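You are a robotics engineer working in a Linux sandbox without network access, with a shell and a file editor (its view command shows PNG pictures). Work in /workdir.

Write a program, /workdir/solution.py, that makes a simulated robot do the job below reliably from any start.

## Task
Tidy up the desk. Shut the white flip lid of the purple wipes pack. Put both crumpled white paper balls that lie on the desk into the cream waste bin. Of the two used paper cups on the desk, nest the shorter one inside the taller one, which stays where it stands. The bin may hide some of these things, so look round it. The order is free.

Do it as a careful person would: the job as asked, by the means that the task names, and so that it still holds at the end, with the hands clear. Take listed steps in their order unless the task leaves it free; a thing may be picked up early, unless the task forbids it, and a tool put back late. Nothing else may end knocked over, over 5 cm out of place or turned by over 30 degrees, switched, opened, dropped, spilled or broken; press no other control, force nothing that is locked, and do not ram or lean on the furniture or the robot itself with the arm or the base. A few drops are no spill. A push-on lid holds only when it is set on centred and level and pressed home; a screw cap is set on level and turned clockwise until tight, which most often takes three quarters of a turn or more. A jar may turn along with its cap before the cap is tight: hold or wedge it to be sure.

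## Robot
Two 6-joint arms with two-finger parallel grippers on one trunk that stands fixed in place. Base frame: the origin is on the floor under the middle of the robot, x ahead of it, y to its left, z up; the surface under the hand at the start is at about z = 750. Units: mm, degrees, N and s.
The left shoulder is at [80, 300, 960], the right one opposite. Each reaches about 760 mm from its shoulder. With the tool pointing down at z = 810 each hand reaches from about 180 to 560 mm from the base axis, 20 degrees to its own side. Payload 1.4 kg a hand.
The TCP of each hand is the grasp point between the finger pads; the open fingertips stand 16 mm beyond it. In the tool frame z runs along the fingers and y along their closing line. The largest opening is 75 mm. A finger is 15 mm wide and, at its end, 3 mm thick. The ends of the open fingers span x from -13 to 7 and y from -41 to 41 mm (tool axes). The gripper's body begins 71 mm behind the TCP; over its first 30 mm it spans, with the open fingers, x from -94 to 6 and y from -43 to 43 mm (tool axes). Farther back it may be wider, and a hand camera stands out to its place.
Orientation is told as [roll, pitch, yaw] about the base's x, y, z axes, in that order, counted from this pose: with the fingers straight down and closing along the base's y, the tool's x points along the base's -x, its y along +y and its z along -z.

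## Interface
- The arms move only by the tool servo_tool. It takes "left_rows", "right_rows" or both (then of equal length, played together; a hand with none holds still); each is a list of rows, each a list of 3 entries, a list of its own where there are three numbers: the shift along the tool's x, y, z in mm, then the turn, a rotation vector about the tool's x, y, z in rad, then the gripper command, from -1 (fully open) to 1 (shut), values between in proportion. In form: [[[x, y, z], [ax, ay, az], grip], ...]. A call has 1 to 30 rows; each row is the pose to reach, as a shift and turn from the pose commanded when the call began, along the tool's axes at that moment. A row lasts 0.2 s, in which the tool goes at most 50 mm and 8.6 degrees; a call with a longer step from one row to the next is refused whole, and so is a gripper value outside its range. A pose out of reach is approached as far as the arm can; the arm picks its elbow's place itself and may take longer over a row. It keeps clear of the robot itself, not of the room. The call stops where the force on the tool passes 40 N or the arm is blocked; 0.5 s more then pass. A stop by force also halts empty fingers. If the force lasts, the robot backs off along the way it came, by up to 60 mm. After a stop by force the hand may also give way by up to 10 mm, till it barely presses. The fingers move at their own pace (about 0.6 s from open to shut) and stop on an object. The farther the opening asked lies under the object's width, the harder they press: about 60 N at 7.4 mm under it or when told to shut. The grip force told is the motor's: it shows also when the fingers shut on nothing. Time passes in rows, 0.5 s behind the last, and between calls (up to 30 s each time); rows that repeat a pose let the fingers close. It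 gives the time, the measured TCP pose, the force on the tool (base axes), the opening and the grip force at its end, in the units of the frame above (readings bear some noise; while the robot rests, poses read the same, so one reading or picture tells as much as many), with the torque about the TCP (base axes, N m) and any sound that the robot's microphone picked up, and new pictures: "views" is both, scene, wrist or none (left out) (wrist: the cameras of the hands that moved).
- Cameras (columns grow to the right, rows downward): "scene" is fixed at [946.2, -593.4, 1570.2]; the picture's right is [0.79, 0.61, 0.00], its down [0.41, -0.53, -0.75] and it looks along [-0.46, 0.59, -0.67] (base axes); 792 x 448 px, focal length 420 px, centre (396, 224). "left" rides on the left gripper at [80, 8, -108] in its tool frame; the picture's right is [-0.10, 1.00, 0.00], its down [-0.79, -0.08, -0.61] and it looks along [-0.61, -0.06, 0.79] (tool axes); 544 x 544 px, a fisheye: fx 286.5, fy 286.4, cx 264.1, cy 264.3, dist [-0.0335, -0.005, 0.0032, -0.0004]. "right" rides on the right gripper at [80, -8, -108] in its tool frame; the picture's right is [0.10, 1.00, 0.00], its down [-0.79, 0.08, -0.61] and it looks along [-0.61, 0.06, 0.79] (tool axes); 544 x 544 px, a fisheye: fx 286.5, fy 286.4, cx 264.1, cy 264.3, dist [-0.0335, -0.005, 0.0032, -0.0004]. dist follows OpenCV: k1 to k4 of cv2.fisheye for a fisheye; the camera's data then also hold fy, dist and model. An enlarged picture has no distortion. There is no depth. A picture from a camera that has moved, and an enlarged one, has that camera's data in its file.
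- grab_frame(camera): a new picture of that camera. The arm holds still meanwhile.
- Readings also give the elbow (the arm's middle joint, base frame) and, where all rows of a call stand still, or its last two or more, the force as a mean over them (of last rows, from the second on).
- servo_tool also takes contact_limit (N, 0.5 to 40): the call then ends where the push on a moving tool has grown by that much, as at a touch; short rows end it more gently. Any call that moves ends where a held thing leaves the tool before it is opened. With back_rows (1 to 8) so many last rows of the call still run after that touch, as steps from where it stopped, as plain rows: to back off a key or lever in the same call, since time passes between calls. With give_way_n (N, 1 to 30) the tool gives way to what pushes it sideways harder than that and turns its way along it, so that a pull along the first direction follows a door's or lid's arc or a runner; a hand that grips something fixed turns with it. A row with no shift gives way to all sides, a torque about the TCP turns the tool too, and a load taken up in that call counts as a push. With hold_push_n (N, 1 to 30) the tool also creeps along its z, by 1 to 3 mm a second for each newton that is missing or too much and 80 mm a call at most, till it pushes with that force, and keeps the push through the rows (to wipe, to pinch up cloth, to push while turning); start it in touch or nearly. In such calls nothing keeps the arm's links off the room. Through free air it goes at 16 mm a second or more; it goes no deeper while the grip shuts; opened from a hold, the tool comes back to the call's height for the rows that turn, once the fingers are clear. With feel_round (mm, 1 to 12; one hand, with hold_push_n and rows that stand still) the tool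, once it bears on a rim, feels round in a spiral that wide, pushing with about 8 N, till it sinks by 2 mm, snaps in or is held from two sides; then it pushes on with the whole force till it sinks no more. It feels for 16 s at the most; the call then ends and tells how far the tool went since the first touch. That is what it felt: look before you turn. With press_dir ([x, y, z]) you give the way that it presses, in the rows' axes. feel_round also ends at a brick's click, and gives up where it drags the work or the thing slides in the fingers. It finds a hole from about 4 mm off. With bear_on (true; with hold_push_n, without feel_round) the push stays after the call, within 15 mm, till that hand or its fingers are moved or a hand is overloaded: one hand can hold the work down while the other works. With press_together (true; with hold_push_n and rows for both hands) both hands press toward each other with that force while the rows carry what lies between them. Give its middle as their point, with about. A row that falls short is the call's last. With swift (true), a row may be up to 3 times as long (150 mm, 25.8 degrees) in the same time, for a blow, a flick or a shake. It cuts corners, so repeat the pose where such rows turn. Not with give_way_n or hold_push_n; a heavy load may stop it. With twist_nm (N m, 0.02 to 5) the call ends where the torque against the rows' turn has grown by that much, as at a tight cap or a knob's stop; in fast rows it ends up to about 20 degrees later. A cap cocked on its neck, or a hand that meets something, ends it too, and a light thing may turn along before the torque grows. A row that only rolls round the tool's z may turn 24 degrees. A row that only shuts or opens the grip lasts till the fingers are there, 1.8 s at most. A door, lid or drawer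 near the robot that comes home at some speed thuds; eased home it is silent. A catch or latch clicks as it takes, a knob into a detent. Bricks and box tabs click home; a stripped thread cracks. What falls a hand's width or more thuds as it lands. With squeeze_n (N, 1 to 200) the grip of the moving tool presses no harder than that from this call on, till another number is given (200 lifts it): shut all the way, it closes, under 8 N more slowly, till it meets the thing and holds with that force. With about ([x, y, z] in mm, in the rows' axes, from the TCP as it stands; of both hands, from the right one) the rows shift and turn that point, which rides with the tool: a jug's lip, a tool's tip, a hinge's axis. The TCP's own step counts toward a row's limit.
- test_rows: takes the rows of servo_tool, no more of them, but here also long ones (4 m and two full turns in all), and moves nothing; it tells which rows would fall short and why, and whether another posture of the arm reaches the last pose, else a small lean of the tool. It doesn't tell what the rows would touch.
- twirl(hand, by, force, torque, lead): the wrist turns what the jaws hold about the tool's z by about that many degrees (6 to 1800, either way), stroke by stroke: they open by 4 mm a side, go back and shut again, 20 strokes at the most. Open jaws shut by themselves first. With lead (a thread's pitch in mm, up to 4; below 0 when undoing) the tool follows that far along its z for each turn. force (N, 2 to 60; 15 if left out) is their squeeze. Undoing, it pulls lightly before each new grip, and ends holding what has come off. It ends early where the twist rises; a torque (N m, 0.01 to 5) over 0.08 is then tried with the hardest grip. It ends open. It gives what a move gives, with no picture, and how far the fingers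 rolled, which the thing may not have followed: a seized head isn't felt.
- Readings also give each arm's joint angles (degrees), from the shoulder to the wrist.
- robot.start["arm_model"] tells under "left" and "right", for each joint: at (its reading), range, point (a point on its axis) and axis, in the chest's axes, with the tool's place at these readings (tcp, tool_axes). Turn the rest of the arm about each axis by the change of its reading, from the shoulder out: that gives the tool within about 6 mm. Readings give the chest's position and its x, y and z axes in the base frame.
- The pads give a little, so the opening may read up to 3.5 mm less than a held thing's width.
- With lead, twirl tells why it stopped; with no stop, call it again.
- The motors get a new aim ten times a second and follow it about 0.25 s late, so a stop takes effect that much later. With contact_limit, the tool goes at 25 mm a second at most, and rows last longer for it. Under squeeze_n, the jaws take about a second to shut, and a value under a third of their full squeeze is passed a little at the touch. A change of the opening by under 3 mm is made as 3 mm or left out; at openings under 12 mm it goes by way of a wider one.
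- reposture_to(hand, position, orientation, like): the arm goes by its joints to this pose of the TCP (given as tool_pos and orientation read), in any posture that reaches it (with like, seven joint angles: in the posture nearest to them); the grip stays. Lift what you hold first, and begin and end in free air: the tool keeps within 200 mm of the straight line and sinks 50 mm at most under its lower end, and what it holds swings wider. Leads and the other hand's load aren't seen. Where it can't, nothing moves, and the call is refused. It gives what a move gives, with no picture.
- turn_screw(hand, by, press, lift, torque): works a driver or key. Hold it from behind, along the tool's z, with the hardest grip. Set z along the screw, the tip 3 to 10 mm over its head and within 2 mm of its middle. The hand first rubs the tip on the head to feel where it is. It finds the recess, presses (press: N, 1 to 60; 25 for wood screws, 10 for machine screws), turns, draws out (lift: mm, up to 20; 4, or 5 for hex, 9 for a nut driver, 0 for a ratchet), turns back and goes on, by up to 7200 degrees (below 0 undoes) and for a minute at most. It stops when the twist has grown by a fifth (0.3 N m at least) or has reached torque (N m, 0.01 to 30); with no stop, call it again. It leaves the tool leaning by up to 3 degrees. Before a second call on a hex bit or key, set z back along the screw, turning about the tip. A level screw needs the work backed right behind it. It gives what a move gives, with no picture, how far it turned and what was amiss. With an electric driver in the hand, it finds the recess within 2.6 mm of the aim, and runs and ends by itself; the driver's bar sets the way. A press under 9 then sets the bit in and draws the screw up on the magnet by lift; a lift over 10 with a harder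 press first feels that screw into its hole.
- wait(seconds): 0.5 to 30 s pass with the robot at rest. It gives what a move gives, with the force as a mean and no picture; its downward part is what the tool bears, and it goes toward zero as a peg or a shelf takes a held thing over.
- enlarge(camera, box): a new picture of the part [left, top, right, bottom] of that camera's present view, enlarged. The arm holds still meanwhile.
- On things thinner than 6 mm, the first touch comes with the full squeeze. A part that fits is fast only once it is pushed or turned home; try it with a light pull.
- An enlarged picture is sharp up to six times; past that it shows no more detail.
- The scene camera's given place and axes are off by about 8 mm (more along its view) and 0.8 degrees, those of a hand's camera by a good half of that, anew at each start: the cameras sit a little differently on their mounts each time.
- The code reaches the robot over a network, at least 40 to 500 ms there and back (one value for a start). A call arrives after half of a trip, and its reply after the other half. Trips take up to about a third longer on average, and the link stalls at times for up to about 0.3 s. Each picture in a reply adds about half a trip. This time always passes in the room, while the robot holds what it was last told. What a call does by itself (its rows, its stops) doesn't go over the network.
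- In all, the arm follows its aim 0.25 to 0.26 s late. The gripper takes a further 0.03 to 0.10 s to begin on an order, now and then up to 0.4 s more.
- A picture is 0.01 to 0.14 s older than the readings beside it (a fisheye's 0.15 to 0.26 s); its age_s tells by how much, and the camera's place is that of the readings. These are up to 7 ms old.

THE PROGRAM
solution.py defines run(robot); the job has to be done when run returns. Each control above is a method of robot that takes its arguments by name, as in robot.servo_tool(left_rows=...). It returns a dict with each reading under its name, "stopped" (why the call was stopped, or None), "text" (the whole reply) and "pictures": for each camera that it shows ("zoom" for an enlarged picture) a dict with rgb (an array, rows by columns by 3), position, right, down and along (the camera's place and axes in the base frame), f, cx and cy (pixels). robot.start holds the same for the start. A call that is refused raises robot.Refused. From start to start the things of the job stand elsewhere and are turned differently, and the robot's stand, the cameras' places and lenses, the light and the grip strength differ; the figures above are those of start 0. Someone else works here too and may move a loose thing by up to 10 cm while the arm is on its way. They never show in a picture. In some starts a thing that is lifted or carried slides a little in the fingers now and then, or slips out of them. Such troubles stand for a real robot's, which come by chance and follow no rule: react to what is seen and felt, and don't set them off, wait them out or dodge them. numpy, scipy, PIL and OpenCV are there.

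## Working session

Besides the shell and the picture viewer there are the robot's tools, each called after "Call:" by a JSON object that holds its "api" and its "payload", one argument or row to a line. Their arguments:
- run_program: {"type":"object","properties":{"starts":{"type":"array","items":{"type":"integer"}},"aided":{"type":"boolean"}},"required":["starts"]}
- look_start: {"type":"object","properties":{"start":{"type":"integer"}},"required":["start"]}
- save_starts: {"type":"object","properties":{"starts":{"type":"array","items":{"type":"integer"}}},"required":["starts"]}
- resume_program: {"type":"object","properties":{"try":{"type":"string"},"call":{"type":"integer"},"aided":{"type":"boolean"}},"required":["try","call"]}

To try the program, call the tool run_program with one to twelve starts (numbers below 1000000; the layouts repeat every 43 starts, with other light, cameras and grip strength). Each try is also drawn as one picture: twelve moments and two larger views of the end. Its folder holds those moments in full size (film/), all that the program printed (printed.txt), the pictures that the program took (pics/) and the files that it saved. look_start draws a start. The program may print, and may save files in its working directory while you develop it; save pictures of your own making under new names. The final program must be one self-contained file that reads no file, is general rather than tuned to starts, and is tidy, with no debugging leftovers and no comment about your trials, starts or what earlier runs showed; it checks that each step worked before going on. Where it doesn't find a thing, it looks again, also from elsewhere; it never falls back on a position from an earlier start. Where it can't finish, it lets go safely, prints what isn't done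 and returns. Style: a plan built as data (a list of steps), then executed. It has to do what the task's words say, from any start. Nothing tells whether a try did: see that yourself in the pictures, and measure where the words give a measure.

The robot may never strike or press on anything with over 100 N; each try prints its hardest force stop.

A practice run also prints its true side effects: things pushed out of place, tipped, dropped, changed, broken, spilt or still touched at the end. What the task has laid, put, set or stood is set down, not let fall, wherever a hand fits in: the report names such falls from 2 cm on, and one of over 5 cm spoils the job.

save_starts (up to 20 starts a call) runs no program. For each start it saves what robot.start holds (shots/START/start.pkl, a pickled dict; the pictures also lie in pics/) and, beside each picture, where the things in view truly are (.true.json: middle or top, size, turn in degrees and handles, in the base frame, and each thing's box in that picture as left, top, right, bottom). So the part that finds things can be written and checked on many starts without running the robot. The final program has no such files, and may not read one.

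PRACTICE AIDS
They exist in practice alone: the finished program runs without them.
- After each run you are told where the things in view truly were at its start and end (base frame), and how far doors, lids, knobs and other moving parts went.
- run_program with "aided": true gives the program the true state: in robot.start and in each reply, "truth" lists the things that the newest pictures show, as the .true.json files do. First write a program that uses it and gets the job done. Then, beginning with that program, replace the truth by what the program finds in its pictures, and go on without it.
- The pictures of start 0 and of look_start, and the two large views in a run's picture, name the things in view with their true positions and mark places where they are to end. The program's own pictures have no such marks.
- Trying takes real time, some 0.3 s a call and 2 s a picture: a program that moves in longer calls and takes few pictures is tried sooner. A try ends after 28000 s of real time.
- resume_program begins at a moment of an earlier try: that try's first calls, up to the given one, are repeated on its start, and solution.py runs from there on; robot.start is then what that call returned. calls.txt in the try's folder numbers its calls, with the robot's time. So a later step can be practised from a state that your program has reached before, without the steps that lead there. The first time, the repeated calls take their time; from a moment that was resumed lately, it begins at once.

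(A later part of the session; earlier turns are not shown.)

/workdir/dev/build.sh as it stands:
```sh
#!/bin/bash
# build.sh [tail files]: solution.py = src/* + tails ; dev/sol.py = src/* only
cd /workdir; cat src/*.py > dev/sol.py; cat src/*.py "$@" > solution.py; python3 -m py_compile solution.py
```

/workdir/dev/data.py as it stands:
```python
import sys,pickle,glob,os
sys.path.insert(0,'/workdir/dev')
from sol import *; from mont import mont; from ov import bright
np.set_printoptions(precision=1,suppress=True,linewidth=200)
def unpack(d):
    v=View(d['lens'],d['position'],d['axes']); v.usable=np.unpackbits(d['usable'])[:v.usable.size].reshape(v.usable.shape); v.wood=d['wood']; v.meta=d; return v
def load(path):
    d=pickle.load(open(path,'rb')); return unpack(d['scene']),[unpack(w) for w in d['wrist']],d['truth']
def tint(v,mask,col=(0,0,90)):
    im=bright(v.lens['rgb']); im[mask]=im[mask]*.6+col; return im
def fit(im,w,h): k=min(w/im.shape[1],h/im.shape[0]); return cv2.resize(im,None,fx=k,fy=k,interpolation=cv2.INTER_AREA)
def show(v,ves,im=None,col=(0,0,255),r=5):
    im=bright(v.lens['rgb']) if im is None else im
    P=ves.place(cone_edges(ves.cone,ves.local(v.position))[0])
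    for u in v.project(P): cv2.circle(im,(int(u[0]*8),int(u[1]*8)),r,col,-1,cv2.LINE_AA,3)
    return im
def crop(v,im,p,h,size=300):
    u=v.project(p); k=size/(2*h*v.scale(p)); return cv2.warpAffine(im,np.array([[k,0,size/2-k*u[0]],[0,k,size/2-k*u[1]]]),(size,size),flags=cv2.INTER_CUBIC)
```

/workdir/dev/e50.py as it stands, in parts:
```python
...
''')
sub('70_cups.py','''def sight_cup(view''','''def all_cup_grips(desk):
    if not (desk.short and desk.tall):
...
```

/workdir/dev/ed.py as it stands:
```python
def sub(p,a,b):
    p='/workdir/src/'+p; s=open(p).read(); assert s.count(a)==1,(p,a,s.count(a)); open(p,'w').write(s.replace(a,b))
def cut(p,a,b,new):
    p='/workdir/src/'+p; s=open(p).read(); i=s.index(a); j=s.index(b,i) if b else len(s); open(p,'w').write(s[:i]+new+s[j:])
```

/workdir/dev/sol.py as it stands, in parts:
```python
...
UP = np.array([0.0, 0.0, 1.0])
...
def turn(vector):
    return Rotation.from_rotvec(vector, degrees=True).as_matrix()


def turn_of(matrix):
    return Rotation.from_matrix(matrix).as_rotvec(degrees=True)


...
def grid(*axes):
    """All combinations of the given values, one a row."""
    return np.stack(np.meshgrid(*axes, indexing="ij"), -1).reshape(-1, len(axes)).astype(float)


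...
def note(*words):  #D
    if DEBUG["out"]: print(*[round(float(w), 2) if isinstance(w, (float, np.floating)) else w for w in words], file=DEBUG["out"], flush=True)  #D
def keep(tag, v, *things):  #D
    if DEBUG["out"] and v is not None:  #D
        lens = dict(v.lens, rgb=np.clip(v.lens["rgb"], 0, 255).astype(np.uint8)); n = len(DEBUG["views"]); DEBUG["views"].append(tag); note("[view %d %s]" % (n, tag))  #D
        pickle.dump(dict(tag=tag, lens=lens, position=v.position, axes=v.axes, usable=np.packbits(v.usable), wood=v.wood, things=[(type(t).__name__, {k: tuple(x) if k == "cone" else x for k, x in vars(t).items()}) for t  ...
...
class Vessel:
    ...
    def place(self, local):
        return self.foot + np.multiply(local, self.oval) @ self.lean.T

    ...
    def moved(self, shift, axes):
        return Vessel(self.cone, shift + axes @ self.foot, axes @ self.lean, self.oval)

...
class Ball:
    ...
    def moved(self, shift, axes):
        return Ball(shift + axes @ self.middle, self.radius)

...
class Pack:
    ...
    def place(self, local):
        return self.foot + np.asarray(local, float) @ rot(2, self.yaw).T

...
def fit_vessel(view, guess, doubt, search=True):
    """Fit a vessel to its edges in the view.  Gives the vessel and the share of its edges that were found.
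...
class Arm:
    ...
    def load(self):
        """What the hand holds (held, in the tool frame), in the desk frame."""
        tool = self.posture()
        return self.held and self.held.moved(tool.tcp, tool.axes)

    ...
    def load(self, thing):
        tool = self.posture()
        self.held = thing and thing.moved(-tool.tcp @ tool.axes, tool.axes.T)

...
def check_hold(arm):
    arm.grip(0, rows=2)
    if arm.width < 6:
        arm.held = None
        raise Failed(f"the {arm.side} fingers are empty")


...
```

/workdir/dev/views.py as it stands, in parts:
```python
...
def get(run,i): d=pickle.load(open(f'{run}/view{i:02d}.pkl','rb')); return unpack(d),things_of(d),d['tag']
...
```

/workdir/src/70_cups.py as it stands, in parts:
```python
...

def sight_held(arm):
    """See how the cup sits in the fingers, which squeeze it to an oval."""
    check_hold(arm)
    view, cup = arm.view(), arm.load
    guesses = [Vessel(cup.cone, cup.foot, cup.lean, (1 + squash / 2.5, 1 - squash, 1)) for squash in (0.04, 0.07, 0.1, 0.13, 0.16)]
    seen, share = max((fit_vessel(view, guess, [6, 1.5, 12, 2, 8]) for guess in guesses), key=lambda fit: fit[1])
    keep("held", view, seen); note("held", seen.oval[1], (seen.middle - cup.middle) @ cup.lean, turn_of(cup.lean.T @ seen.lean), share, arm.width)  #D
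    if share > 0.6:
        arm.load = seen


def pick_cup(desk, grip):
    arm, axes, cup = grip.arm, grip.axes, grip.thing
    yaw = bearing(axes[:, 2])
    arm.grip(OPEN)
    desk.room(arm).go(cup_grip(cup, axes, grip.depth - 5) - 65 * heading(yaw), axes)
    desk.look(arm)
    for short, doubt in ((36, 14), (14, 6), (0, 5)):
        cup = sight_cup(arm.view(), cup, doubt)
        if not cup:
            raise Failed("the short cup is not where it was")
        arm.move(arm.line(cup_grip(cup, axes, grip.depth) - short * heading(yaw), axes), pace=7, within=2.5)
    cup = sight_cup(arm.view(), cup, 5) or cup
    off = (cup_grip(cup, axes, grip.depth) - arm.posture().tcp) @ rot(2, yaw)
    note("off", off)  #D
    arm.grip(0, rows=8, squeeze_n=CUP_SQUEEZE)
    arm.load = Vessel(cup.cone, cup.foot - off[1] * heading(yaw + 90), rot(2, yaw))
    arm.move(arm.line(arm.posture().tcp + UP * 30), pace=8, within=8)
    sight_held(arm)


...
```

```bash
cd /workdir; cat src/50_plan.py src/60_job.py
```

```text
# ---------------------------------------------------------------- keeping clear

class Room:
    """What one arm has to keep clear of, with its fingers so far open and with what it holds."""

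    SIDES = (-610.0, 505.0)
    TRUNK_EDGE, TRUNK_ROUNDING = np.array([80.0, 0.0, 940.0]), 75.0  # the robot's own body lies behind and under this edge
    RANDOM = np.random.default_rng(1)

    def __init__(self, arm, things, opening=None):
        self.arm, self.things, self.margin = arm, things, 20.0
        self.tool = arm.hand_spheres(arm.width if opening is None else opening)
        if arm.held:
            self.tool = np.r_[self.tool, arm.held.spheres()]

    def clearance(self, joints, desk_weight=1.0):
        centres, radii = self.arm.spheres(joints, self.tool)
        trunk = norm((centres - self.arm.error[9:12] - self.TRUNK_EDGE)[..., ::2].clip(0)) - self.TRUNK_ROUNDING
        gaps = np.minimum(trunk, np.minimum(centres[..., 1] - self.SIDES[0], self.SIDES[1] - centres[..., 1]))
        for thing in self.things:
            gaps = np.minimum(gaps, thing.gap(centres))
        return np.minimum(gaps - radii, desk_weight * (centres[..., 2] - radii - DESK)).min(-1)

    def rate(self, axes, *places):
        """For each tool attitude, the least room at the given TCP places; -inf where one is out of reach.

        The desk's height is well known, so room over it counts double.  A joint near its end has little room."""
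        solved = [self.arm.solve(np.broadcast_to(place, (len(axes), 3)), axes) for place in places]
        spare = np.min([spare for _, spare in solved], 0)
        rating = np.where(spare > 0, 4 + 2 * spare, -np.inf)
        for joints, _ in solved:
            for part in np.array_split(np.flatnonzero(rating > 0), len(axes) // 2000 + 1):
                rating[part] = np.minimum(rating[part], self.clearance(joints[part], 2.0))
        return rating

    def _waypoints(self, ends):
        """Postures a step back or up from either end, and free ones that mix the two ends, with some scatter."""
        count, random, tool = 2000, self.RANDOM, self.arm.posture(ends)
        across, high, turned = random.uniform(-0.6, 1.6, (3, count, 1)).clip(0, 1)
        scatter = random.uniform(0, 1, (count, 1)) * random.normal([-60, 0, 70, 0, 0], [110, 110, 110, 30, 25], (count, 5))
        tcp = tool.tcp[0] + np.c_[across, across, high] * (tool.tcp[1] - tool.tcp[0]) + scatter[:, :3]
        axes = turn(turned * turn_of(tool.axes[1] @ tool.axes[0].T)) @ tool.axes[0]
        pitch = 0 if isinstance(self.arm.held, Vessel) else scatter[:, 4]
        joints, spare = self.arm.solve(tcp, rot(2, scatter[:, 3]) @ axes @ rot(1, pitch))
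        joints, along = joints[spare > 0], tool.axes[..., 2]
        steps, spare = self.arm.solve(tool.tcp + 60 * np.array([-along, -heading(bearing(along)), [UP, UP]]), tool.axes)
        return np.r_[steps[spare > 0], joints[self.clearance(joints) > self.margin][:200]]

    def route(self, tcp, axes):
        """Joint readings to go through to that pose, or None.  Near either end the margin may be less."""
        goal, spare = self.arm.solve(tcp, axes)
        if spare <= 0:
            return None
        ends = np.array([self.arm.joints, goal])
        at_ends, end_places = self.clearance(ends), self.arm.posture(ends)

        def free(first, last, count):
            joints = np.linspace(first, last, count)
            places = self.arm.posture(joints[..., None, :])
            away = np.maximum(norm(places.tcp - end_places.tcp), norm(places.wrist - end_places.wrist))
            return (self.clearance(joints) > np.minimum((at_ends + 0.1 * away).min(-1) - 2, self.margin)).all(0)

        def wholly_free(first, last):
            return free(first, last, 3 + int(np.abs(last - first) @ JOINT_LEVER / 10))

        if wholly_free(*ends):
            return ends[1:]
        nodes = np.r_[ends, self._waypoints(ends)]
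        costs = norm((nodes[:, None] - nodes) * JOINT_LEVER) + 60
        for end in (0, 1):
            blocked = ~free(ends[end], nodes, 10)
            costs[end, blocked] = costs[blocked, end] = np.inf
        for _ in range(600):
            _, previous = dijkstra(costs, indices=1, return_predecessors=True)
            if previous[0] < 0:
                break
            chain = [0]
            while chain[-1] != 1:
                chain.append(previous[chain[-1]])
            legs = sorted(zip(chain, chain[1:]), key=lambda leg: min(leg) < 2)
            blocked = next((leg for leg in legs if not wholly_free(*nodes[list(leg)])), None)
            if not blocked:
                return nodes[chain[1:]]
            costs[blocked] = costs[blocked[::-1]] = np.inf
        return None

    def go(self, tcp, axes, within=4.0):
        """Take the tool to that pose; a held cup stays upright."""
        for self.margin in (20.0, 8.0):
            route = self.route(tcp, axes)
            if route is not None:
                break
        else:
            raise Failed(f"there is no free way for the {self.arm.side} arm")
        for joints in route[:-1]:
            self.arm.move([joints], within=7.0)
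        self.arm.move(route[-1:], within=within)


# ---------------------------------------------------------------- knowing the desk

# Where a hand goes to look round: x, y to its own side, height, yaw to its own side, tilt.
LOOKOUTS = [(450, 380, 190, -25, 25), (560, 360, 190, -35, 30), (330, 340, 180, -10, 10), (330, 240, 190, -30, 10),
            (560, 330, 180, 10, 45), (640, 250, 200, -40, 50), (270, 130, 200, -35, 10), (400, 400, 220, 10, 20)]


class Desk:
    """The robot, and what it knows of the things on the desk."""

    def __init__(self, robot):
        self.arms = [Arm(robot, side) for side in ("left", "right")]
        self.scene, self.map = SceneCamera(robot), DeskMap()
        self.unlearnt = [(arm, arm.view(robot.start["pictures"][arm.side]), arm.joints) for arm in self.arms]
        self.overview = self.bin = self.short = self.tall = self.pack = None
        self.balls, self.binned, self.tried = [], 0, []
        self.let_in = self.nested = self.clicked = self.shoved = self.surveyed = False
        self.searches_left = 4

    def things(self, *but):
        return [thing for thing in (self.bin, self.short, self.tall, self.pack, *self.balls) if thing and thing not in but]

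    def missing(self):
        found = {"the bin": self.bin, "the short cup": self.short or self.nested, "the tall cup": self.tall,
                 "the wipes pack": self.pack, "a paper ball": len(self.balls) + self.binned >= 2}
        return [name for name, thing in found.items() if not thing]

    def room(self, arm, *but, opening=None, unknown=False):
        """The room that an arm has among the things, but for those given and the one that it holds."""
        but += tuple(self.tried[-1:] if arm.held else [])
        other = next(one for one in self.arms if one is not arm).posture()
        extra = [Ball((other.tcp + other.wrist) / 2, 150.0)] + [Level(130.0)] * unknown
        return Room(arm, self.things(*but) + extra, opening)

    def look(self, arm):
        """A view of that hand's camera, by which the arm also learns where it is."""
        view = arm.view()
        before = view.position  #D
        learnt = arm.learn(view, self.map)
        note("look", arm.side, learnt, view.position - before, arm.error, arm.joints); keep("look", view)  #D
        return view

    def park(self, arm):
        """Draw the arm back to its own side, out of the scene camera's way."""
        if arm.opening < OPEN and self.room(arm, opening=OPEN).clearance(arm.joints) > 5:
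            arm.grip(OPEN)
        place, axes = np.array([235.0, 375 * arm.outward, DESK + 200]), attitude(20 * arm.outward, 5)
        if norm(arm.posture().tcp - place) < 40:
            return
        if not self.bin:
            arm.move(arm.line(place, axes), within=10)
        else:
            self.room(arm).go(place, axes, within=10)

    def take_in(self, view):
        """Add what the view shows of the things that are still missing."""
        self.bin = self.bin or find_bin(view)
        view = view.without([thing for thing in [self.bin] if thing and view.fisheye])
        if self.let_in and not self.nested:
            self.find_stack(view)
        if not (self.nested or self.tall and self.short):
            self.sort_cups(find_cups(view, [SHORT_CUP, TALL_CUP]))
        views = [self.overview, view] if view.fisheye else [view]
        self.pack = self.pack or find_pack([one.without(self.things()) for one in views])
        for ball in find_balls(view.without(self.things())):
            if len(self.balls) + self.binned * view.fisheye < 2:
                self.balls.append(ball)
        self.binned = min(self.binned, 2 - len(self.balls))

    def find_stack(self, view):
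        for fits in find_cups(view, [SHORT_CUP, TALL_CUP, *STACKS]):
            cup, share = max(fits, key=lambda fit: fit[1])
            note("stack", cup.foot, [round(float(fit[1]), 2) for fit in fits])  #D
            if cup.cone in STACKS and share > max(0.6, fits[1][1] + 0.1) and not self.nested:
                self.tall, self.short, self.nested = cup, None, True

    def sort_cups(self, cups):
        """Tell the short cup from the tall one among fits of both kinds."""
        known = [cup for cup in (self.short, self.tall) if cup]
        cups = [fits for fits in cups if all(norm(fits[0][0].foot - cup.foot) > 50 for cup in known)][:2 - len(known)]
        note("cups", *[(f[0][0].foot, round(float(f[0][1]), 2), round(float(f[1][1]), 2)) for f in cups])  #D
        for (short, as_short), (tall, as_tall) in sorted(cups, key=lambda fits: -abs(fits[0][1] - fits[1][1])):
            if not self.short and (self.tall or as_short > as_tall):
                self.short = short
            elif not self.tall:
                self.tall = tall

    def survey(self):
        """Find the things anew with the scene camera, and look round with the hands for those that it does not show."""
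        for arm in self.arms:
            self.park(arm)
        last = copy(self)
        self.overview = self.scene.view(grid(*WORK_AREA.T, [DESK, DESK + 120]), 1.4)
        self.bin, self.short, self.balls = None, None, []
        self.tall = self.tall if self.nested else None
        self.pack = self.pack if self.clicked else None
        self.take_in(self.overview)
        keep("survey", self.overview, *self.things())  #D
        self.recall(last)
        if self.unlearnt:
            self.map.add(self.overview)
        for arm, view, joints in self.unlearnt:
            if arm.learn(view, self.map, joints):
                self.take_in(view)
        least_looks, self.unlearnt = len(self.unlearnt), []
        if not self.bin:
            raise Failed("the bin is not to be seen")
        self.searches_left -= bool(self.missing())
        for arm in self.arms:
            self.look_round(arm, least_looks)
        self.surveyed = True
        note("survey", self.missing(), *[(type(t).__name__, t.middle) for t in self.things()])  #D

    def recall(self, last):
        """Keep the things that the scene camera does not show where they were, unless a hand has gone for them."""
        untried = last.things(*self.tried)
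        for name in ("bin", "short", "tall", "pack"):
            if not getattr(self, name) and getattr(last, name) in untried:
                setattr(self, name, getattr(last, name))
        hidden = [old for old in last.balls if old in untried and all(new.gap(old.middle) > 110 for new in self.balls)]
        self.balls += hidden[:2 - self.binned - len(self.balls)]

    def find_again(self, arm, vessel):
        """A standing vessel near its last place, as the scene camera or the hand's camera shows it."""
        around = np.concatenate([vessel.outline() + shift for shift in grid([-110, 110], [-110, 110], [0])])
        for view in filter(None, [self.scene.view(around, 1.4), arm.view()]):
            view = view.without([arm.load] if arm.load else [])
            guesses = [vessel] + [guess for guess in rim_candidates(view, vessel.cone, 5) if norm(guess.foot - vessel.foot) < 140]
            found, share = max((fit_standing(view, guess, 16) for guess in guesses), key=lambda fit: fit[1])
            note("again", vessel.cone.height, found.foot, found.foot - vessel.foot, share); keep("again", view, found)  #D
            if share > (0.4 if vessel.cone is BIN else 0.65):
                return found
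        raise Failed("the bin or the tall cup is no longer to be seen")

    def look_round(self, arm, least):
        for x, y, height, yaw, tilt in LOOKOUTS:
            if least <= 0 and (self.searches_left < 0 or not self.missing()):
                break
            room = self.room(arm, unknown=bool(self.missing()))
            place, axes = np.array([x, y * arm.outward, DESK + height]), attitude(yaw * arm.outward, tilt)
            if room.rate(axes[None], place)[0] > 25 and room.route(place, axes) is not None:
                room.go(place, axes, within=10)
                view = arm.view()
                if arm.learn(view, self.map):
                    least -= 1
                    if self.missing():
                        self.take_in(view)
                keep("round", view, *self.things())  #D
        self.park(arm)
```

```bash
cd /workdir; cat src/65_balls.py src/75_lid.py src/90_main.py; cat dev/tail_fault.py dev/faults1.py dev/tail_play.py
```

```text
# ---------------------------------------------------------------- binning the balls

Grip = namedtuple("Grip", "score room arm thing axes depth")
Stroke = namedtuple("Stroke", "score room arm thing axes places")
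BALL_SQUEEZE = 9.0
RUN_UP = 62.0
STROKE, STROKE_LIFT = 70.0, 32.0
AMPLE_ROOM = 12


def comfort(room):
    """What so much room is worth: the first millimetres count most."""
    return np.interp(room, [-1000, 13, 25], [-1000, 13, 17])


def best_grip(grips, least_room, what):
    grips = [grip for grip in grips if grip.room >= least_room]
    if not grips:
        raise Failed(f"there is too little room at {what}")
    return max(grips, key=lambda grip: grip.score)


def ball_grip(ball, axes, depth):
    """The TCP that puts the pads that far past the ball's middle."""
    return ball.middle + 5 * UP + depth * axes[..., 2]


def ball_grips(desk, arm, ball, shift=0.0):
    """Grips on the ball, or on it as it would lie after a shift."""
    yaw, tilt, roll = grid(span(90, 9), np.arange(5, 75, 4), span(60, 15)).T
    axes = attitude(yaw, tilt, roll)
    for depth in (0, -7, -14):
        grip = ball_grip(ball, axes, depth) + shift
        rating = desk.room(arm, ball, opening=OPEN).rate(axes, grip, grip - RUN_UP * axes[..., 2])
        awry = 0.03 * np.abs(yaw - bearing(ball.middle - arm.base)) + 0.06 * tilt + 12 * np.abs(axes[:, 2, 1])
        score = comfort(rating) + 0.5 * depth - awry - 10 * sum(norm(old.middle - ball.middle) < 50 for old in desk.tried)
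        best = score.argmax()
        note("ball grip", arm.side, ball.middle, depth, yaw[best], tilt[best], roll[best], rating[best]) if rating[best] > 0 else 0  #D
        yield Grip(score[best], rating[best], arm, ball, axes[best], depth)


def approach_ball(desk, grip, least_room):
    """Bring the hand before the ball.  Gives a grip that suits the ball as it shows from there."""
    arm = grip.arm
    arm.grip(OPEN)
    for _ in range(4):
        desk.room(arm).go(ball_grip(grip.thing, grip.axes, grip.depth - RUN_UP), grip.axes)
        view = desk.look(arm)
        ball = sight_ball(view, grip.thing)
        keep("ball", view, ball or grip.thing)  #D
        if not ball:
            break
        desk.balls[desk.balls.index(grip.thing)] = ball
        places = [ball_grip(ball, grip.axes, grip.depth - short) for short in (RUN_UP - 15, 0)]
        room = desk.room(arm, ball).rate(grip.axes[None], *places)[0]
        note("seen", ball.middle - grip.thing.middle, room)  #D
        if room > min(grip.room - 6, 4) and norm(ball.middle - grip.thing.middle) < 15:
            return grip._replace(thing=ball)
        grip = best_grip(ball_grips(desk, arm, ball), min(least_room, 6), "a paper ball")
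    desk.tried.append(grip.thing)
    raise Failed("a paper ball is not where it was")


def pick_ball(grip):
    arm, axes, ball = grip.arm, grip.axes, grip.thing
    for short in (RUN_UP - 15, 0):
        arm.move(arm.line(ball_grip(ball, axes, grip.depth - short), axes), pace=9, within=2.5)
    keep("at", arm.view(), ball)  #D
    arm.grip(0, rows=8, squeeze_n=BALL_SQUEEZE)
    note("gripped", arm.width)  #D
    arm.load = ball
    arm.move(arm.line(ball_grip(ball, axes, grip.depth - RUN_UP)), pace=10, within=8)
    keep("lifted", arm.view(), arm.load)  #D
    check_hold(arm)


def check_hold(arm):
    arm.grip(0, rows=2)
    if arm.width < 6:
        arm.held = None
        raise Failed(f"the {arm.side} fingers are empty")


def plan_drop(desk, arm):
    """TCP places over the bin and in its mouth, and the tool's axes."""
    yaw, tilt, aside, sunk = grid(span(90, 10), np.arange(5, 65, 5), [0, 25, 50], [-10, 10, 30]).T
    axes, toward = attitude(yaw, tilt), bearing(desk.bin.foot - arm.base)
    inside = desk.bin.foot - aside[:, None] * heading(toward) + (BIN.height - sunk)[:, None] * UP
    above = inside + (sunk + 65)[:, None] * UP
    rating = desk.room(arm, opening=OPEN).rate(axes, inside, above)
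    best = np.argmax(np.minimum(rating, 28) + 0.12 * sunk - 0.1 * aside - 0.1 * tilt - 0.03 * np.abs(yaw - toward))
    note("drop", yaw[best], tilt[best], aside[best], sunk[best], rating[best])  #D
    if rating[best] < 10:
        raise Failed("the bin is out of reach")
    return above[best], inside[best], axes[best]


def drop_ball(desk, arm):
    for _ in range(3):
        above, inside, axes = plan_drop(desk, arm)
        desk.room(arm).go(above, axes, within=8)
        planned, desk.bin = desk.bin, desk.find_again(arm, desk.bin)
        if norm(desk.bin.foot - planned.foot) < 10:
            break
    else:
        raise Failed("the bin does not stay in its place")
    check_hold(arm)
    arm.move(arm.line(inside, axes), pace=12, within=8)
    arm.held = None
    arm.grip(OPEN, rows=6)
    keep("dropped", arm.view(), desk.bin)  #D
    desk.binned += 1
    arm.move(arm.line(above, axes), within=10)


def ball_touch(ball, axes):
    """The TCP that lays the fingertips on the ball's top, denting it a little."""
    return ball.middle + 13 * UP - axes @ FINGERTIP


def ball_strokes(desk, arm, ball):
    """Strokes of the shut fingers over the ball that roll it toward a place with room for a grip."""
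    yaw, tilt, roll = grid(span(48, 3), np.arange(45, 85, 3), span(90, 15)).T
    room = desk.room(arm, ball, opening=0)
    for way in heading(span(80, 20) + bearing(arm.base - ball.middle)):
        for length in (40, 80, 120):
            if min(thing.gap(ball.middle + length * way) for thing in desk.things(ball)) < ball.radius + 12:
                break
            then = next(ball_grips(desk, arm, ball, length * way)).room
            for late in (0, 9) if then >= AMPLE_ROOM else ():
                axes = attitude(yaw, tilt, roll)
                start, end = ball_touch(ball, axes) + late * way, ball_touch(ball, axes) + STROKE * way
                rating = room.rate(axes, start, start + STROKE_LIFT * UP, (start + end) / 2, end)
                best = np.argmax(comfort(rating) - 2 * np.abs(axes[:, 2, 1]))
                note("stroke", bearing(way), length, late, rating[best], then, yaw[best], tilt[best], roll[best])  #D
                score = comfort(rating[best]) + comfort(then) - 0.05 * length - 0.2 * late
                places = [start[best] + STROKE_LIFT * UP, start[best], end[best], end[best] + 45 * UP]
                yield Stroke(score, rating[best], arm, ball, axes[best], places)


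def make_stroke(desk, stroke):
    """Take the shut fingers through the stroke's places, then see where everything is."""
    arm, axes, desk.surveyed = stroke.arm, stroke.axes, False
    note("stroke", stroke.places, stroke.room)  #D
    desk.tried.append(stroke.thing)
    arm.grip(0, rows=6, squeeze_n=15)
    desk.room(arm).go(stroke.places[0], axes)
    desk.look(arm)
    if stroke.thing is desk.bin:
        if norm(desk.find_again(arm, desk.bin).foot - desk.bin.foot) > 8:
            raise Failed("the bin has moved")
        desk.shoved = True
    for index, place in enumerate(stroke.places):
        arm.move(arm.line(place, axes), pace=6, within=2.5 if index < 2 else 8)
        keep("stroke", arm.view(), stroke.thing) if index == 1 else 0  #D
    desk.survey()


def for_each_ball(desk, ways):
    return [way for ball in desk.balls for arm in desk.arms for way in ways(desk, arm, ball)]


def free_ball(desk, least_room):
    """Where the fingers cannot get round a ball, roll it into the open, stroke by stroke."""
    for _ in range(7):
        if any(grip.room >= least_room for grip in for_each_ball(desk, ball_grips)):
            return
        strokes = [stroke for stroke in for_each_ball(desk, ball_strokes) if stroke.room >= least_room]
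        if not strokes:
            return
        make_stroke(desk, max(strokes, key=lambda stroke: stroke.score))


def bin_ball(desk, least_room):
    if desk.nested or least_room < AMPLE_ROOM:  # else the short cup, which is still to go, may be all that is in the way
        free_ball(desk, least_room)
    if not desk.balls:
        raise Failed("a paper ball is not to be found")
    grip = best_grip(for_each_ball(desk, ball_grips), least_room, "a paper ball")
    desk.surveyed = False
    grip = approach_ball(desk, grip, least_room)
    with handling(desk, grip, ball_grip(grip.thing, grip.axes, grip.depth), -RUN_UP * grip.axes[:, 2]):
        pick_ball(grip)
        drop_ball(desk, grip.arm)
    desk.balls.remove(grip.thing)


@contextmanager
def handling(desk, grip, place, lift):
    """If the step fails with its thing still in the hand, set that down where it was taken, or else where it is."""
    arm, desk.surveyed = grip.arm, False
    desk.tried.append(grip.thing)
    try:
        yield
    except Failed as trouble:
        note("trouble", trouble)  #D
        if arm.held:
            check_hold(arm)
            try:
                desk.room(arm).go(place + lift, grip.axes)
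            except Failed:
                place = np.r_[arm.posture().tcp[:2], place[2]]
            arm.play(arm.line(place), pace=5, contact_limit=20)
            let_go(arm, grip.axes[:, 2] if isinstance(arm.held, Ball) else heading(bearing(grip.axes[:, 2])))
        raise


def let_go(arm, approach):
    """Open the fingers, and draw them back the way they came."""
    arm.held = None
    arm.grip(OPEN, rows=6)
    arm.move(arm.line(arm.posture().tcp - 55 * approach), pace=6, within=8)


# ---------------------------------------------------------------- shutting the lid

# The way of the fingertips, from the hinge: across the pack and up.  It starts behind the lid and ends on it.
LID_SWEEP = np.array([[0, 46, 47], [0, -4, 42], [0, -36, 34], [0, -43, 14], [0, -43, 3]], float)
LID_PRESSES = (14, 26, 40, 55, 70, 85)  # how far the hand is aimed into the lid, in turn, till the catch clicks


def lid_sweep(pack, axes):
    return [pack.place(Pack.HINGE + point) - axes @ [3, 0, 16] for point in LID_SWEEP]


def lid_grips(desk, arm):
    pack = desk.pack
    yaw, tilt = grid(span(60, 5), np.arange(10, 60, 2.5)).T
    axes = attitude(yaw, tilt)
    sweep = lid_sweep(pack, axes)
    rating = desk.room(arm, pack, opening=0).rate(axes, *sweep, sweep[-1] - 30 * UP, sweep[-1] + 50 * UP)
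    rating = np.minimum(rating, desk.room(arm, opening=0).rate(axes, sweep[0], lid_lookout(pack, axes)))
    score = np.minimum(rating, 25) - 0.1 * tilt - 6 * np.abs(np.sin(np.radians(yaw - pack.yaw)))
    best = score.argmax()
    note("lid", arm.side, yaw[best], tilt[best], rating[best]) if rating[best] > 0 else 0  #D
    yield Grip(score[best], rating[best], arm, pack, axes[best], 0)


def lid_lookout(pack, axes):
    return lid_sweep(pack, axes)[0] + 55 * heading(pack.yaw + 90) - 25 * axes[..., 2]


def press_lid(arm, touch, axes):
    """Press straight down on the lid, ever harder, till its catch clicks.  The soft arm gives way up and ahead."""
    give = UP + 0.5 * axes[:, 2] * [1, 1, 0]
    for depth in LID_PRESSES:
        aim = touch - depth * give
        reply = arm.play([arm.solve(aim, axes)[0]], pace=3, contact_limit=25)
        note("press", depth, give, arm.posture().tcp - touch, reply[arm.side + "_force"], reply["stopped"], "click" in reply["text"])  #D
        if "click" in reply["text"]:
            return True
        lag = arm.posture().tcp - aim
        give = np.r_[(lag[:2] / max(lag[2], depth)).clip(-0.7, 0.7), 1]
    return False


def shut_lid(desk, least_room):
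    if not desk.pack:
        raise Failed("the wipes pack is not to be found")
    grip = best_grip([grip for arm in desk.arms for grip in lid_grips(desk, arm)], least_room, "the wipes pack")
    arm, axes, pack, desk.surveyed = grip.arm, grip.axes, grip.thing, False
    desk.tried.append(pack)
    arm.grip(0, rows=6, squeeze_n=15)
    desk.room(arm).go(lid_lookout(pack, axes), axes)
    view = desk.look(arm)
    pack = sight_pack(view, pack)
    keep("lid", view, pack)  #D
    if not pack:
        raise Failed("the wipes pack is not where it was")
    *swing, touch = lid_sweep(pack, axes)
    for place in swing:
        arm.move(arm.line(place, axes), pace=8, within=5)
    desk.pack = Pack(pack.foot, pack.yaw, lid_open=False)
    keep("lid", arm.view(), pack)  #D
    desk.clicked = press_lid(arm, touch, axes)
    arm.move(arm.line(touch + 50 * UP, axes), pace=10, within=10)
    keep("lid", arm.view(), pack)  #D
    if not desk.clicked:
        raise Failed("the lid's catch did not click")


# ---------------------------------------------------------------- the job

Step = namedtuple("Step", "what act done")
PLAN = [
    Step("put a paper ball into the bin", bin_ball, lambda desk: desk.binned >= 1),
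    Step("put the other paper ball into the bin", bin_ball, lambda desk: desk.binned >= 2),
    Step("shut the lid of the wipes pack", shut_lid, lambda desk: desk.clicked),
    Step("nest the short cup in the tall one", nest_cups, lambda desk: desk.nested),
]
# The plan is gone through once for each of these.  A step that has less room than this waits for a later round.
ROUNDS = (AMPLE_ROOM, AMPLE_ROOM, 8, 8, 4, 4, 1, 1, 1)


def attempt(robot, what, action, *arguments):
    """Do one thing; tell whether it went well."""
    try:
        note("==", what, *arguments[1:])  #D
        action(*arguments)
    except (Failed, robot.Refused) as trouble:
        print(f"Could not {what} this time: {trouble}.")
        note("FAILED", what, trouble)  #D
        return False
    return True


def run(robot):
    DEBUG["out"] = open("out.txt", "w")  #D
    desk = Desk(robot)
    for least_room in ROUNDS:
        for step in PLAN:
            if desk.surveyed or attempt(robot, "look over the desk", desk.survey):
                if not step.done(desk):
                    attempt(robot, step.what, step.act, desk, least_room)
    left = [step.what for step in PLAN if not step.done(desk)]
    print("Not done: " + "; ".join(left) + "." if left else "The desk is tidy.")
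    note("END", left, time.process_time())  #D
DEBUG["play"] = True
_run, _drop, _hover, _pick = run, drop_ball, hover_cup, pick_ball
def once(name, seen=set()):
    if name in FAULT and name not in seen:
        seen.add(name); note("FAULT", name, FAULT[name]); print("FAULT", name, FAULT[name]); return True
def slip(arm):
    arm.grip(OPEN, rows=4); arm.grip(0, rows=6, squeeze_n=5)
def shifted(step):
    def act(desk, least):
        for name, acts in (("short", nest_cups), ("tall", nest_cups), ("pack", shut_lid), ("bin", bin_ball)):
            if step.act is acts and getattr(desk, name) and once(name): getattr(desk, name).foot = getattr(desk, name).foot + [*FAULT[name], 0]
        if step.act is bin_ball:
            grip = max(for_each_ball(desk, ball_grips), key=lambda g: g.score, default=None)
            if grip:
                name = "near" if grip.thing.middle[1] > 0 else "far"
                if once(name): grip.thing.middle = grip.thing.middle + [*FAULT[name], 0]
        step.act(desk, least)
    return step._replace(act=act)
def drop_ball(desk, arm):
    if once("slip_" + arm.side):
        if FAULT["slip_" + arm.side]: arm.move(arm.line(arm.posture().tcp + UP * FAULT["slip_" + arm.side]), within=8)
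        slip(arm)
    _drop(desk, arm)
def hover_cup(desk, arm):
    if once("slip_cup"):
        if FAULT["slip_cup"]: arm.move(arm.line(arm.posture().tcp + UP * FAULT["slip_cup"]), within=8)
        slip(arm)
    return _hover(desk, arm)
def run(robot):
    global FAULT
    x = next(t["centre"] for t in robot.start["truth"] if t["name"] == "waste bin")
    FAULT = FAULTS[(round(x[0]), round(x[1]))]
    PLAN[:] = map(shifted, PLAN)
    _run(robot)
FAULTS = {(443, -32): dict(slip_left=0, slip_right=60, slip_cup=0),
          (483, -31): dict(near=(-30, 70), far=(-30, -50), pack=(20, 70), short=(20, -70)),
          (444, 18): dict(near=(10, 30), far=(-20, -25), pack=(-20, 22), short=(10, -28)),
          (464, -60): dict(tall=(10, -90), bin=(-50, 0), pack=(0, -30)),
          (490, -75): dict(slip_left=120, slip_cup=70)}
DEBUG["play"] = True
```

```bash
cd /workdir; tail -n 22 src/30_find.py; head -n 24 src/40_arm.py; grep -n "held\|FAULT\|  over\|placing\|^cup \|==\|FAILED\|trouble" runs/043_start23/out.txt | head -60; cat dev/views.py
```

```text
def sight_pack(view, pack):
    """A known pack as a hand's camera shows it, best by its open lid; None where it is no longer there."""
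    by_lid, lid = best_pack(pack, partial(lid_evidence, view), (12, 1.5, span(6, 2)), (1.5, 0.5, span(2, 1)))
    by_body, body = best_pack(pack, partial(body_evidence, view), (30, 3, span(6, 3)))
    note("lid seen", by_lid.foot - pack.foot, by_lid.yaw - pack.yaw, lid, by_body.foot - pack.foot, by_body.yaw - pack.yaw, body)  #D
    if lid > 0.3:
        return by_lid
    return Pack((pack.foot + by_body.foot) / 2, pack.yaw) if body > 0.15 and norm(by_body.foot - pack.foot) < 22 else None


def lid_evidence(view, pack, shifts):
    """For each shift of the pack, how much the view speaks for its open lid: a clear edge round a paper-white face."""
    edge, face = pack.lid(), np.r_[pack.lid(-5)[::2], pack.lid(-12)[::2]]
    pixels = view.project(edge)
    along = unit(np.roll(pixels, 1, 0) - np.roll(pixels, -1, 0))
    pixels, face = view.project(edge + shifts[:, None]), view.project(face + shifts[:, None])
    slopes = np.stack([sample(slope, pixels) for slope in view.slopes], -1)
    across, lengthwise = np.abs((slopes * along[:, ::-1] * [1, -1]).sum(-1)), np.abs((slopes * along).sum(-1))
    clear = np.sqrt(((across - 1.5 * lengthwise) / 0.04).clip(0, 1))
    return ((clear - 0.4) * view.shows(pixels)).mean(1) - (view.shows(face) & ~sample(view.white, face, order=0)).mean(1)
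# ---------------------------------------------------------------- the arms

Posture = namedtuple("Posture", "elbow crook knuckle motor wrist tcp axes")
SHOULDER, UPPER_ARM, FOREARM, WRIST_LINK, STRAIGHT = 20.0, 264.0, 252.2, 74.0, 13.75
TCP_TO_WRIST = np.array([-44.1, 0.0, -166.2])
JOINT_RANGE = np.array([[-90, -70, 25, -84, -84, -113], [90, 110, 165, 84, 84, 113]])
JOINT_STOPS = np.array([[-95, -75, 18, -87, -87, -116], [95, 115, 170, 87, 87, 116]])
JOINT_LEVER = np.array([11.0, 11.0, 8.0, 4.0, 3.0, 2.0])
JOINT_FRICTION = np.array([0.2, 0.85, 0.32, 0.22, 0.23, 0.2])
JOINT_SAG = np.array([0.0, 0.0, 0.17, 0.0, 0.0, 0.0])
OPEN = 75.0
FINGERTIP = np.array([1.5, 0.0, 14.0])

# The edge of an open finger as its hand's camera sees it, in the tool frame.
FINGER_EDGE = np.array([[-42.6, 39.0, -28.1], [-16.2, 37.2, 1.2], [-4.0, 37.4, 15.1], [7.3, 37.5, 14.4], [6.6, 40.0, 12.2],
                        [6.4, 42.6, -1.7], [6.7, 44.4, -12.7], [6.9, 53.0, -33.7], [7.2, 59.1, -49.0]])
# Spheres (x, y, z, radius) that cover a finger, with y counted from its pad, and the gripper's body.
FINGER_SPHERES = np.array([
    [4, 1.5, 12, 3], [-2, 1.5, 12, 3], [3, 2.5, 0, 4], [-12, 2.5, 0, 4], [1, 4, -14, 6], [-13, 4, -14, 6], [-24, 4, -14, 6],
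    [-2, 8, -33, 9], [-20, 8, -33, 9], [-38, 8, -33, 9], [-5, 11, -52, 12], [-28, 11, -52, 12], [-55, 11, -52, 12],
    [-6, 13, -70, 13], [-31, 13, -70, 13], [-56, 13, -70, 13], [-82, 13, -70, 13]])
BODY_SPHERES = np.r_[grid([-10, -44, -78], [-30, 0, 30], [-88], [17]),
                     [[-44, 0, -120, 33], [-85, 0, -120, 22], [-44, 0, -166, 40]]]

1:== look over the desk
20:== put a paper ball into the bin 12
52:FAULT slip_left 0
58:trouble the left fingers are empty
59:FAILED put a paper ball into the bin the left fingers are empty
60:== look over the desk
67:== put the other paper ball into the bin 12
104:== look over the desk
111:== shut the lid of the wipes pack 12
129:== look over the desk
134:== nest the short cup in the tall one 12
144:cup 98.0 [ 384.8 -360.4  751.4] [-5.6 -1.1  1.4] [0.5 0.3 0. ] 0.89
147:cup 98.0 [ 386.  -359.4  751.8] [1.1 1.2 0.4] [0.3 0.3 0. ] 0.95
152:cup 98.0 [ 385.2 -361.1  752.4] [-0.9 -1.6  0.5] [0.1 0.1 0. ] 0.94
155:cup 98.0 [ 385.3 -358.7  751.9] [ 0.2  2.3 -0.5] [0.2 0.2 0. ] 0.98
158:[view 28 held]
159:held 0.87 [ 2.  -0.5  0.6] [ 0.  -0.2  0. ] 0.98 58.3
160:FAULT slip_cup 0
161:placing 10.0 0.0 0 39.93 58.12
165:[view 29 held]
166:held 0.9 [-16.8  -1.4  -3.9] [ 0.1 10.5  0. ] 0.6 62.6
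168:cup 115.0 [ 645.8 -205.5  748.9] [-13.7  -0.   -1.1] [ 0.3 -0.4  0. ] 0.64
173:cup 115.0 [ 654.  -208.3  748.6] [ 8.5 -4.8 -0.4] [ 2.2 -0.1  0. ] 0.31
174:  over [ 3.4 -0.7  5.6] 10.0 58.91
179:cup 115.0 [ 632.7 -207.3  753.5] [-12.6  -2.2   4.6] [0.7 0.1 0. ] 0.82
180:  over [  2.5   2.2 -27.2] 10.0 60.98
183:cup 115.0 [ 632.3 -211.3  754.2] [-0.8 -4.2  0.8] [ 0.9 -0.3  0. ] 0.85
184:  over [ 0.2  3.3 -3. ] 10.0 56.49
189:cup 115.0 [ 631.3 -211.5  752.9] [-1.  -0.2 -1.4] [ 0.9 -0.4  0. ] 0.79
190:  over [1.  0.4 0.4] 10.0 61.31
197:== put the other paper ball into the bin 12
222:FAULT slip_right 60
229:trouble the right fingers are empty
230:FAILED put the other paper ball into the bin the right fingers are empty
231:== look over the desk
236:== put the other paper ball into the bin 8
308:== look over the desk
# views.py RUN [indices or tag] : montage of saved views with the fitted things
from data import *
import sol
def things_of(d):
    out=[]
    for n,k in d['things']:
        if 'cone' in k: k=dict(k,cone=Cone(*k['cone']))
        out.append(getattr(sol,n)(**k))
    return out
def get(run,i): d=pickle.load(open(f'{run}/view{i:02d}.pkl','rb')); return unpack(d),things_of(d),d['tag']
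def draw(v,T):
    im=bright(v.lens['rgb'])
    for t in T:
        if isinstance(t,Vessel): show(v,t,im,r=8)
        elif isinstance(t,Ball): u=v.project(t.middle); cv2.circle(im,(int(u[0]),int(u[1])),int(t.radius*v.scale(t.middle)),(0,0,255),1)
        else:
            for u in v.project(t.outline()[::-3]): cv2.circle(im,(int(u[0]),int(u[1])),1,(0,0,255),-1)
    return im
if __name__=='__main__':
    run=sys.argv[1]; S=int(os.environ.get('S',400)); n=len(glob.glob(run+'/view*.pkl')); ims=[]
    for i in range(n):
        v,T,tag=get(run,i)
        if sys.argv[2:] and str(i) not in sys.argv[2:] and tag not in sys.argv[2:]: continue
        im=fit(draw(v,T),S,S); cv2.putText(im,f'{i} {tag}',(4,18),0,.6,(0,255,255),2); ims.append(im)
    mont(ims,min(len(ims),1600//S),'/workdir/dev/a.png')
```

```bash
cd /workdir; grep -h "^held" runs/04[0-3]*/out.txt runs/03[5-9]*/out.txt | sed 's/\[/ /g; s/\]/ /g' | awk '{printf "%s ", $9} END {print ""}' | fold -w 200; echo; grep -H "^held" runs/04[0-3]*/out.txt runs/03[5-9]*/out.txt | sed 's/\[/ /g; s/\]/ /g' | awk '$9<0.86 || $7>4 || $7<-4 || $5>6 || $5<-6'; cat dev/data.py | head -40
```

```text
0.95 0.83 0.96 0.92 0.96 0.91 0.98 0.87 0.9 0.9 0.84 0.98 0.87 0.94 0.79 0.98 0.7 0.95 0.85 0.96 0.96 0.96 0.96 0.98 0.9 0.98 0.91 0.96 0.88 0.93 0.91 0.96 0.88 0.92 0.96 0.94 0.94 0.94 0.98 0.6 1.0 0
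.94 0.91 0.96 0.94 0.9 0.86 0.88 0.93 0.9 0.86 0.9 0.89 0.87 0.96 0.88 0.94 0.93 0.84 0.88 1.0 0.89 0.94 0.79 0.9 0.86 0.92 0.92 0.91 0.98 0.98 0.95 0.98 0.96 0.88 0.96 0.83 0.98 0.92 

runs/040_start1051/out.txt:held 0.87   0.2  0.3 -0.1   -0.4  0.1 -0.   0.83 62.2
runs/040_start5000/out.txt:held 0.84  -1.1 -0.3 -0.8    0.2  4.5 -0.   0.9 58.6
runs/040_start5000/out.txt:held 0.84   0.1 -0.2 -0.     0.1 -1.7  0.   0.84 58.6
runs/041_start31/out.txt:held 0.87  -0.3 -0.3  0.1    0.8 -1.2 -0.   0.79 60.2
runs/041_start32/out.txt:held 0.84  1.3 3.  1.3   -0.2 -1.8  0.   0.7 53.8
runs/041_start34/out.txt:held 0.9  -0.5  0.   0.1   -0.1 -2.9 -0.   0.85 62.4
runs/043_start23/out.txt:held 0.9  -16.8  -1.4  -3.9    0.1 10.5  0.   0.6 62.6
runs/043_start26/out.txt:held 0.84  -0.8 -0.1  1.8    1.4 -5.2 -0.   0.9 60.4
runs/043_start26/out.txt:held 0.87   4.   0.6 -2.1   -0.8  5.5  0.   0.86 60.4
runs/035_start23/out.txt:held 0.87  0.1 1.2 5.8    1.8  4.3 -0.   0.89 57.2
runs/035_start26/out.txt:held 0.87   2.2 -0.2 -0.4    0.  -0.5 -0.   0.84 60.4
runs/035_start28/out.txt:held 0.93  -2.   1.7 -1.2   3.8 7.1 0.   0.79 61.8
runs/035_start28/out.txt:held 0.9   1.9 -1.1  1.4   -4.2 -7.4  0.   0.9 61.8
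runs/035_start29/out.txt:held 0.84  3.4 0.2 1.1   0.3 4.1 0.   0.92 56.1
runs/036_start8/out.txt:held 0.84  -0.7  0.4 -0.6   -0.7  3.7 -0.   0.83 58.6
import sys,pickle,glob,os
sys.path.insert(0,'/workdir/dev')
from sol import *; from mont import mont; from ov import bright
np.set_printoptions(precision=1,suppress=True,linewidth=200)
def unpack(d):
    v=View(d['lens'],d['position'],d['axes']); v.usable=np.unpackbits(d['usable'])[:v.usable.size].reshape(v.usable.shape); v.wood=d['wood']; v.meta=d; return v
def load(path):
    d=pickle.load(open(path,'rb')); return unpack(d['scene']),[unpack(w) for w in d['wrist']],d['truth']
def tint(v,mask,col=(0,0,90)):
    im=bright(v.lens['rgb']); im[mask]=im[mask]*.6+col; return im
def fit(im,w,h): k=min(w/im.shape[1],h/im.shape[0]); return cv2.resize(im,None,fx=k,fy=k,interpolation=cv2.INTER_AREA)
def show(v,ves,im=None,col=(0,0,255),r=5):
    im=bright(v.lens['rgb']) if im is None else im
    P=ves.place(cone_edges(ves.cone,ves.local(v.position))[0])
    for u in v.project(P): cv2.circle(im,(int(u[0]*8),int(u[1]*8)),r,col,-1,cv2.LINE_AA,3)
    return im
def crop(v,im,p,h,size=300):
    u=v.project(p); k=size/(2*h*v.scale(p)); return cv2.warpAffine(im,np.array([[k,0,size/2-k*u[0]],[0,k,size/2-k*u[1]]]),(size,size),flags=cv2.INTER_CUBIC)
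```

```bash
cd /workdir/dev; python3 - <<'E'
from ed import *
cut('70_cups.py','def sight_held(arm):','def pick_cup','''def fit_held(view, cup):
    """Fit a held cup.  The fingers squeeze it to an oval, and it may have slid or swung between them."""
    fits, pads = [], cup.place(UP * 65)
    for slide, swing in grid([0, 20, -15], [0, 12, -12]):
        swung = turn(swing * cup.lean[:, 1])
        guess = cup.moved(pads - swung @ pads - slide * UP, swung)
        for squash in (0.04, 0.07, 0.1, 0.13, 0.16):
            guess.oval = (1 + squash / 2.5, 1 - squash, 1)
            fits.append(fit_vessel(view, guess, [6, 1.5, 12, 2, 8]))
        if max(share for _, share in fits) > 0.82:
            break
    return max(fits, key=lambda fit: fit[1])


def sight_held(arm):
    """See how the cup sits in the fingers."""
    check_hold(arm)
    view, cup = arm.view(), arm.load
    seen, share = fit_held(view, cup)
    keep("held", view, seen); note("held", seen.oval[1], (seen.middle - cup.middle) @ cup.lean, turn_of(cup.lean.T @ seen.lean), share, arm.width)  #D
    if share > 0.6:
        arm.load = seen


''')
E
bash build.sh; cat > t48.py <<'E'
from views import *
import time
rng=np.random.default_rng(0)
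v,T,_=get('../runs/043_start23',29)
c=T[0]; prior=Vessel(c.cone, c.foot, c.lean, c.oval)
lean=c.lean@turn([0,-10.5,0]); mid=c.middle+lean@[16.8,1.4,3.9]; prior=Vessel(c.cone, mid-lean@(UP*49), lean, c.oval)
t=time.time(); s,sh=fit_held(v,prior); print('fault',(s.middle-prior.middle)@prior.lean, turn_of(prior.lean.T@s.lean), sh, s.oval, time.time()-t)
for run in sorted(glob.glob('../runs/04[01]*')):
    for i in range(len(glob.glob(run+'/view*.pkl'))):
        d=pickle.load(open(f'{run}/view{i:02d}.pkl','rb'))
        if d['tag']!='held': continue
        v,T,_=get(run,i); c=T[0]
        slide,swing=rng.uniform(-5,30),rng.uniform(-18,18); pads=c.place(UP*65); R=turn(swing*c.lean[:,1])
        p=c.moved(pads-R@pads+slide*UP,R); t=time.time(); s,sh=fit_held(v,p)
        print(run[-9:],i,round(slide),round(swing),'err foot',s.foot-c.foot,turn_of(c.lean.T@s.lean),round(sh,2),round(time.time()-t,1))
E
python3 t48.py
```

```text
fault [-11.8  -0.8 -29.9] [-0.1 14.2 -0. ] 0.8852459016393442 (1.04, 0.9, 1) 0.8783130645751953
start1051 22 17 -8 err foot [0.2 0.1 0. ] [ 0.  -0.2  0. ] 0.95 0.2
start1051 23 -4 -17 err foot [0.1 0.1 0. ] [-0.  -0.2 -0. ] 0.81 2.0
start2003 29 23 15 err foot [ 0.1  0.  -0. ] [ 0.1 -0.1 -0. ] 0.96 1.0
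start2003 30 16 8 err foot [ 0.  -0.1  0. ] [-0.1  0.2 -0. ] 0.92 0.8
start3014 29 14 16 err foot [0. 0. 0.] [ 0.  -0.1 -0. ] 0.96 0.3
start3014 30 24 -18 err foot [-0.1 -0.  -0. ] [-0.1  0.1 -0. ] 0.89 1.0
start4012 29 25 -17 err foot [ 8.5  3.9 -4.9] [-0.  2. -0.] 0.96 1.0
start4012 30 21 -12 err foot [ 0.1  0.1 -0. ] [-0.  -0.2 -0. ] 0.87 1.1
start5000 22 25 1 err foot [ 0. -0.  0.] [-0.  -0.1  0. ] 0.9 1.0
start5000 23 5 -3 err foot [0.  0.1 0. ] [-0.  -0.1 -0. ] 0.9 0.2
start5000 25 -4 -14 err foot [0.  0.2 0.1] [ 0.  -0.1  0. ] 0.84 0.3
start6010 37 18 5 err foot [-0.3 -0.2 -0.1] [-0.1  0.6  0. ] 0.98 0.2
start6010 38 17 -4 err foot [ 0. -0.  0.] [-0.1 -0.  -0. ] 0.87 0.2
1_start31 22 30 17 err foot [-0.1 -0.  -0. ] [-0.1  0.1  0. ] 0.94 1.3
1_start31 23 19 5 err foot [0.1 0.  0. ] [ 0.  -0.1 -0. ] 0.81 1.9
1_start32 29 19 -4 err foot [0. 0. 0.] [ 0.1 -0.1  0. ] 0.98 0.8
1_start32 30 0 8 err foot [ -8.9 -12.1  -1.1] [ 3.  13.6 -0.2] 0.85 0.2
1_start34 29 13 -7 err foot [0.1 0.1 0. ] [-0.  -0.1 -0. ] 0.95 0.2
1_start34 30 12 14 err foot [-0.  0. -0.] [-0.   0.1  0. ] 0.87 0.2
1_start35 29 28 -5 err foot [0.1 0.1 0. ] [ 0.2 -0.1  0. ] 0.98 0.8
1_start35 30 15 -6 err foot [0.1 0.  0. ] [-0.1 -0.1 -0. ] 0.96 0.2
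1_start36 29 16 -6 err foot [1.9 0.4 0.6] [ 0.2 -2.6  0. ] 0.98 0.2
1_start36 30 9 14 err foot [ 0. -0.  0.] [-0.1 -0.   0. ] 0.96 0.2
1_start37 29 3 4 err foot [-0.1  0.  -0. ] [ 0.   0.1 -0. ] 0.98 0.2
1_start37 30 -2 12 err foot [-0.5 -0.2 -0.1] [ 0.   0.5 -0. ] 0.88 0.2
1_start38 22 23 -9 err foot [0.3 0.2 0. ] [ 0.1 -0.2  0. ] 0.98 0.8
1_start38 23 26 -16 err foot [0.1 0.1 0. ] [ 0.  -0.1  0. ] 0.91 1.0
1_start39 29 7 -13 err foot [0.2 0.1 0.1] [ 0.3 -0.4  0. ] 0.94 0.2
1_start39 30 11 11 err foot [-0.  -0.1 -0. ] [-0.  0.  0.] 0.9 0.2
1_start40 29 3 -16 err foot [-4.8 -2.6  3.2] [-0.  -2.8 -0. ] 0.85 0.2
1_start40 30 9 -11 err foot [0.  0.1 0. ] [-0.  -0.1 -0. ] 0.91 0.2
1_start41 22 -2 3 err foot [-0.2  0.1 -0. ] [ 0.1  0.2 -0. ] 0.94 0.3
1_start41 23 5 6 err foot [-2.7 -1.6 -0.6] [ 0.1  3.2 -0. ] 0.9 0.3
1_start42 29 2 16 err foot [0.  0.1 0. ] [ 0.3 -0.1 -0. ] 0.94 0.3
1_start42 30 8 -14 err foot [ 6.9 14.2 -8.6] [-0.4 -1.5 -0. ] 0.83 0.3
```

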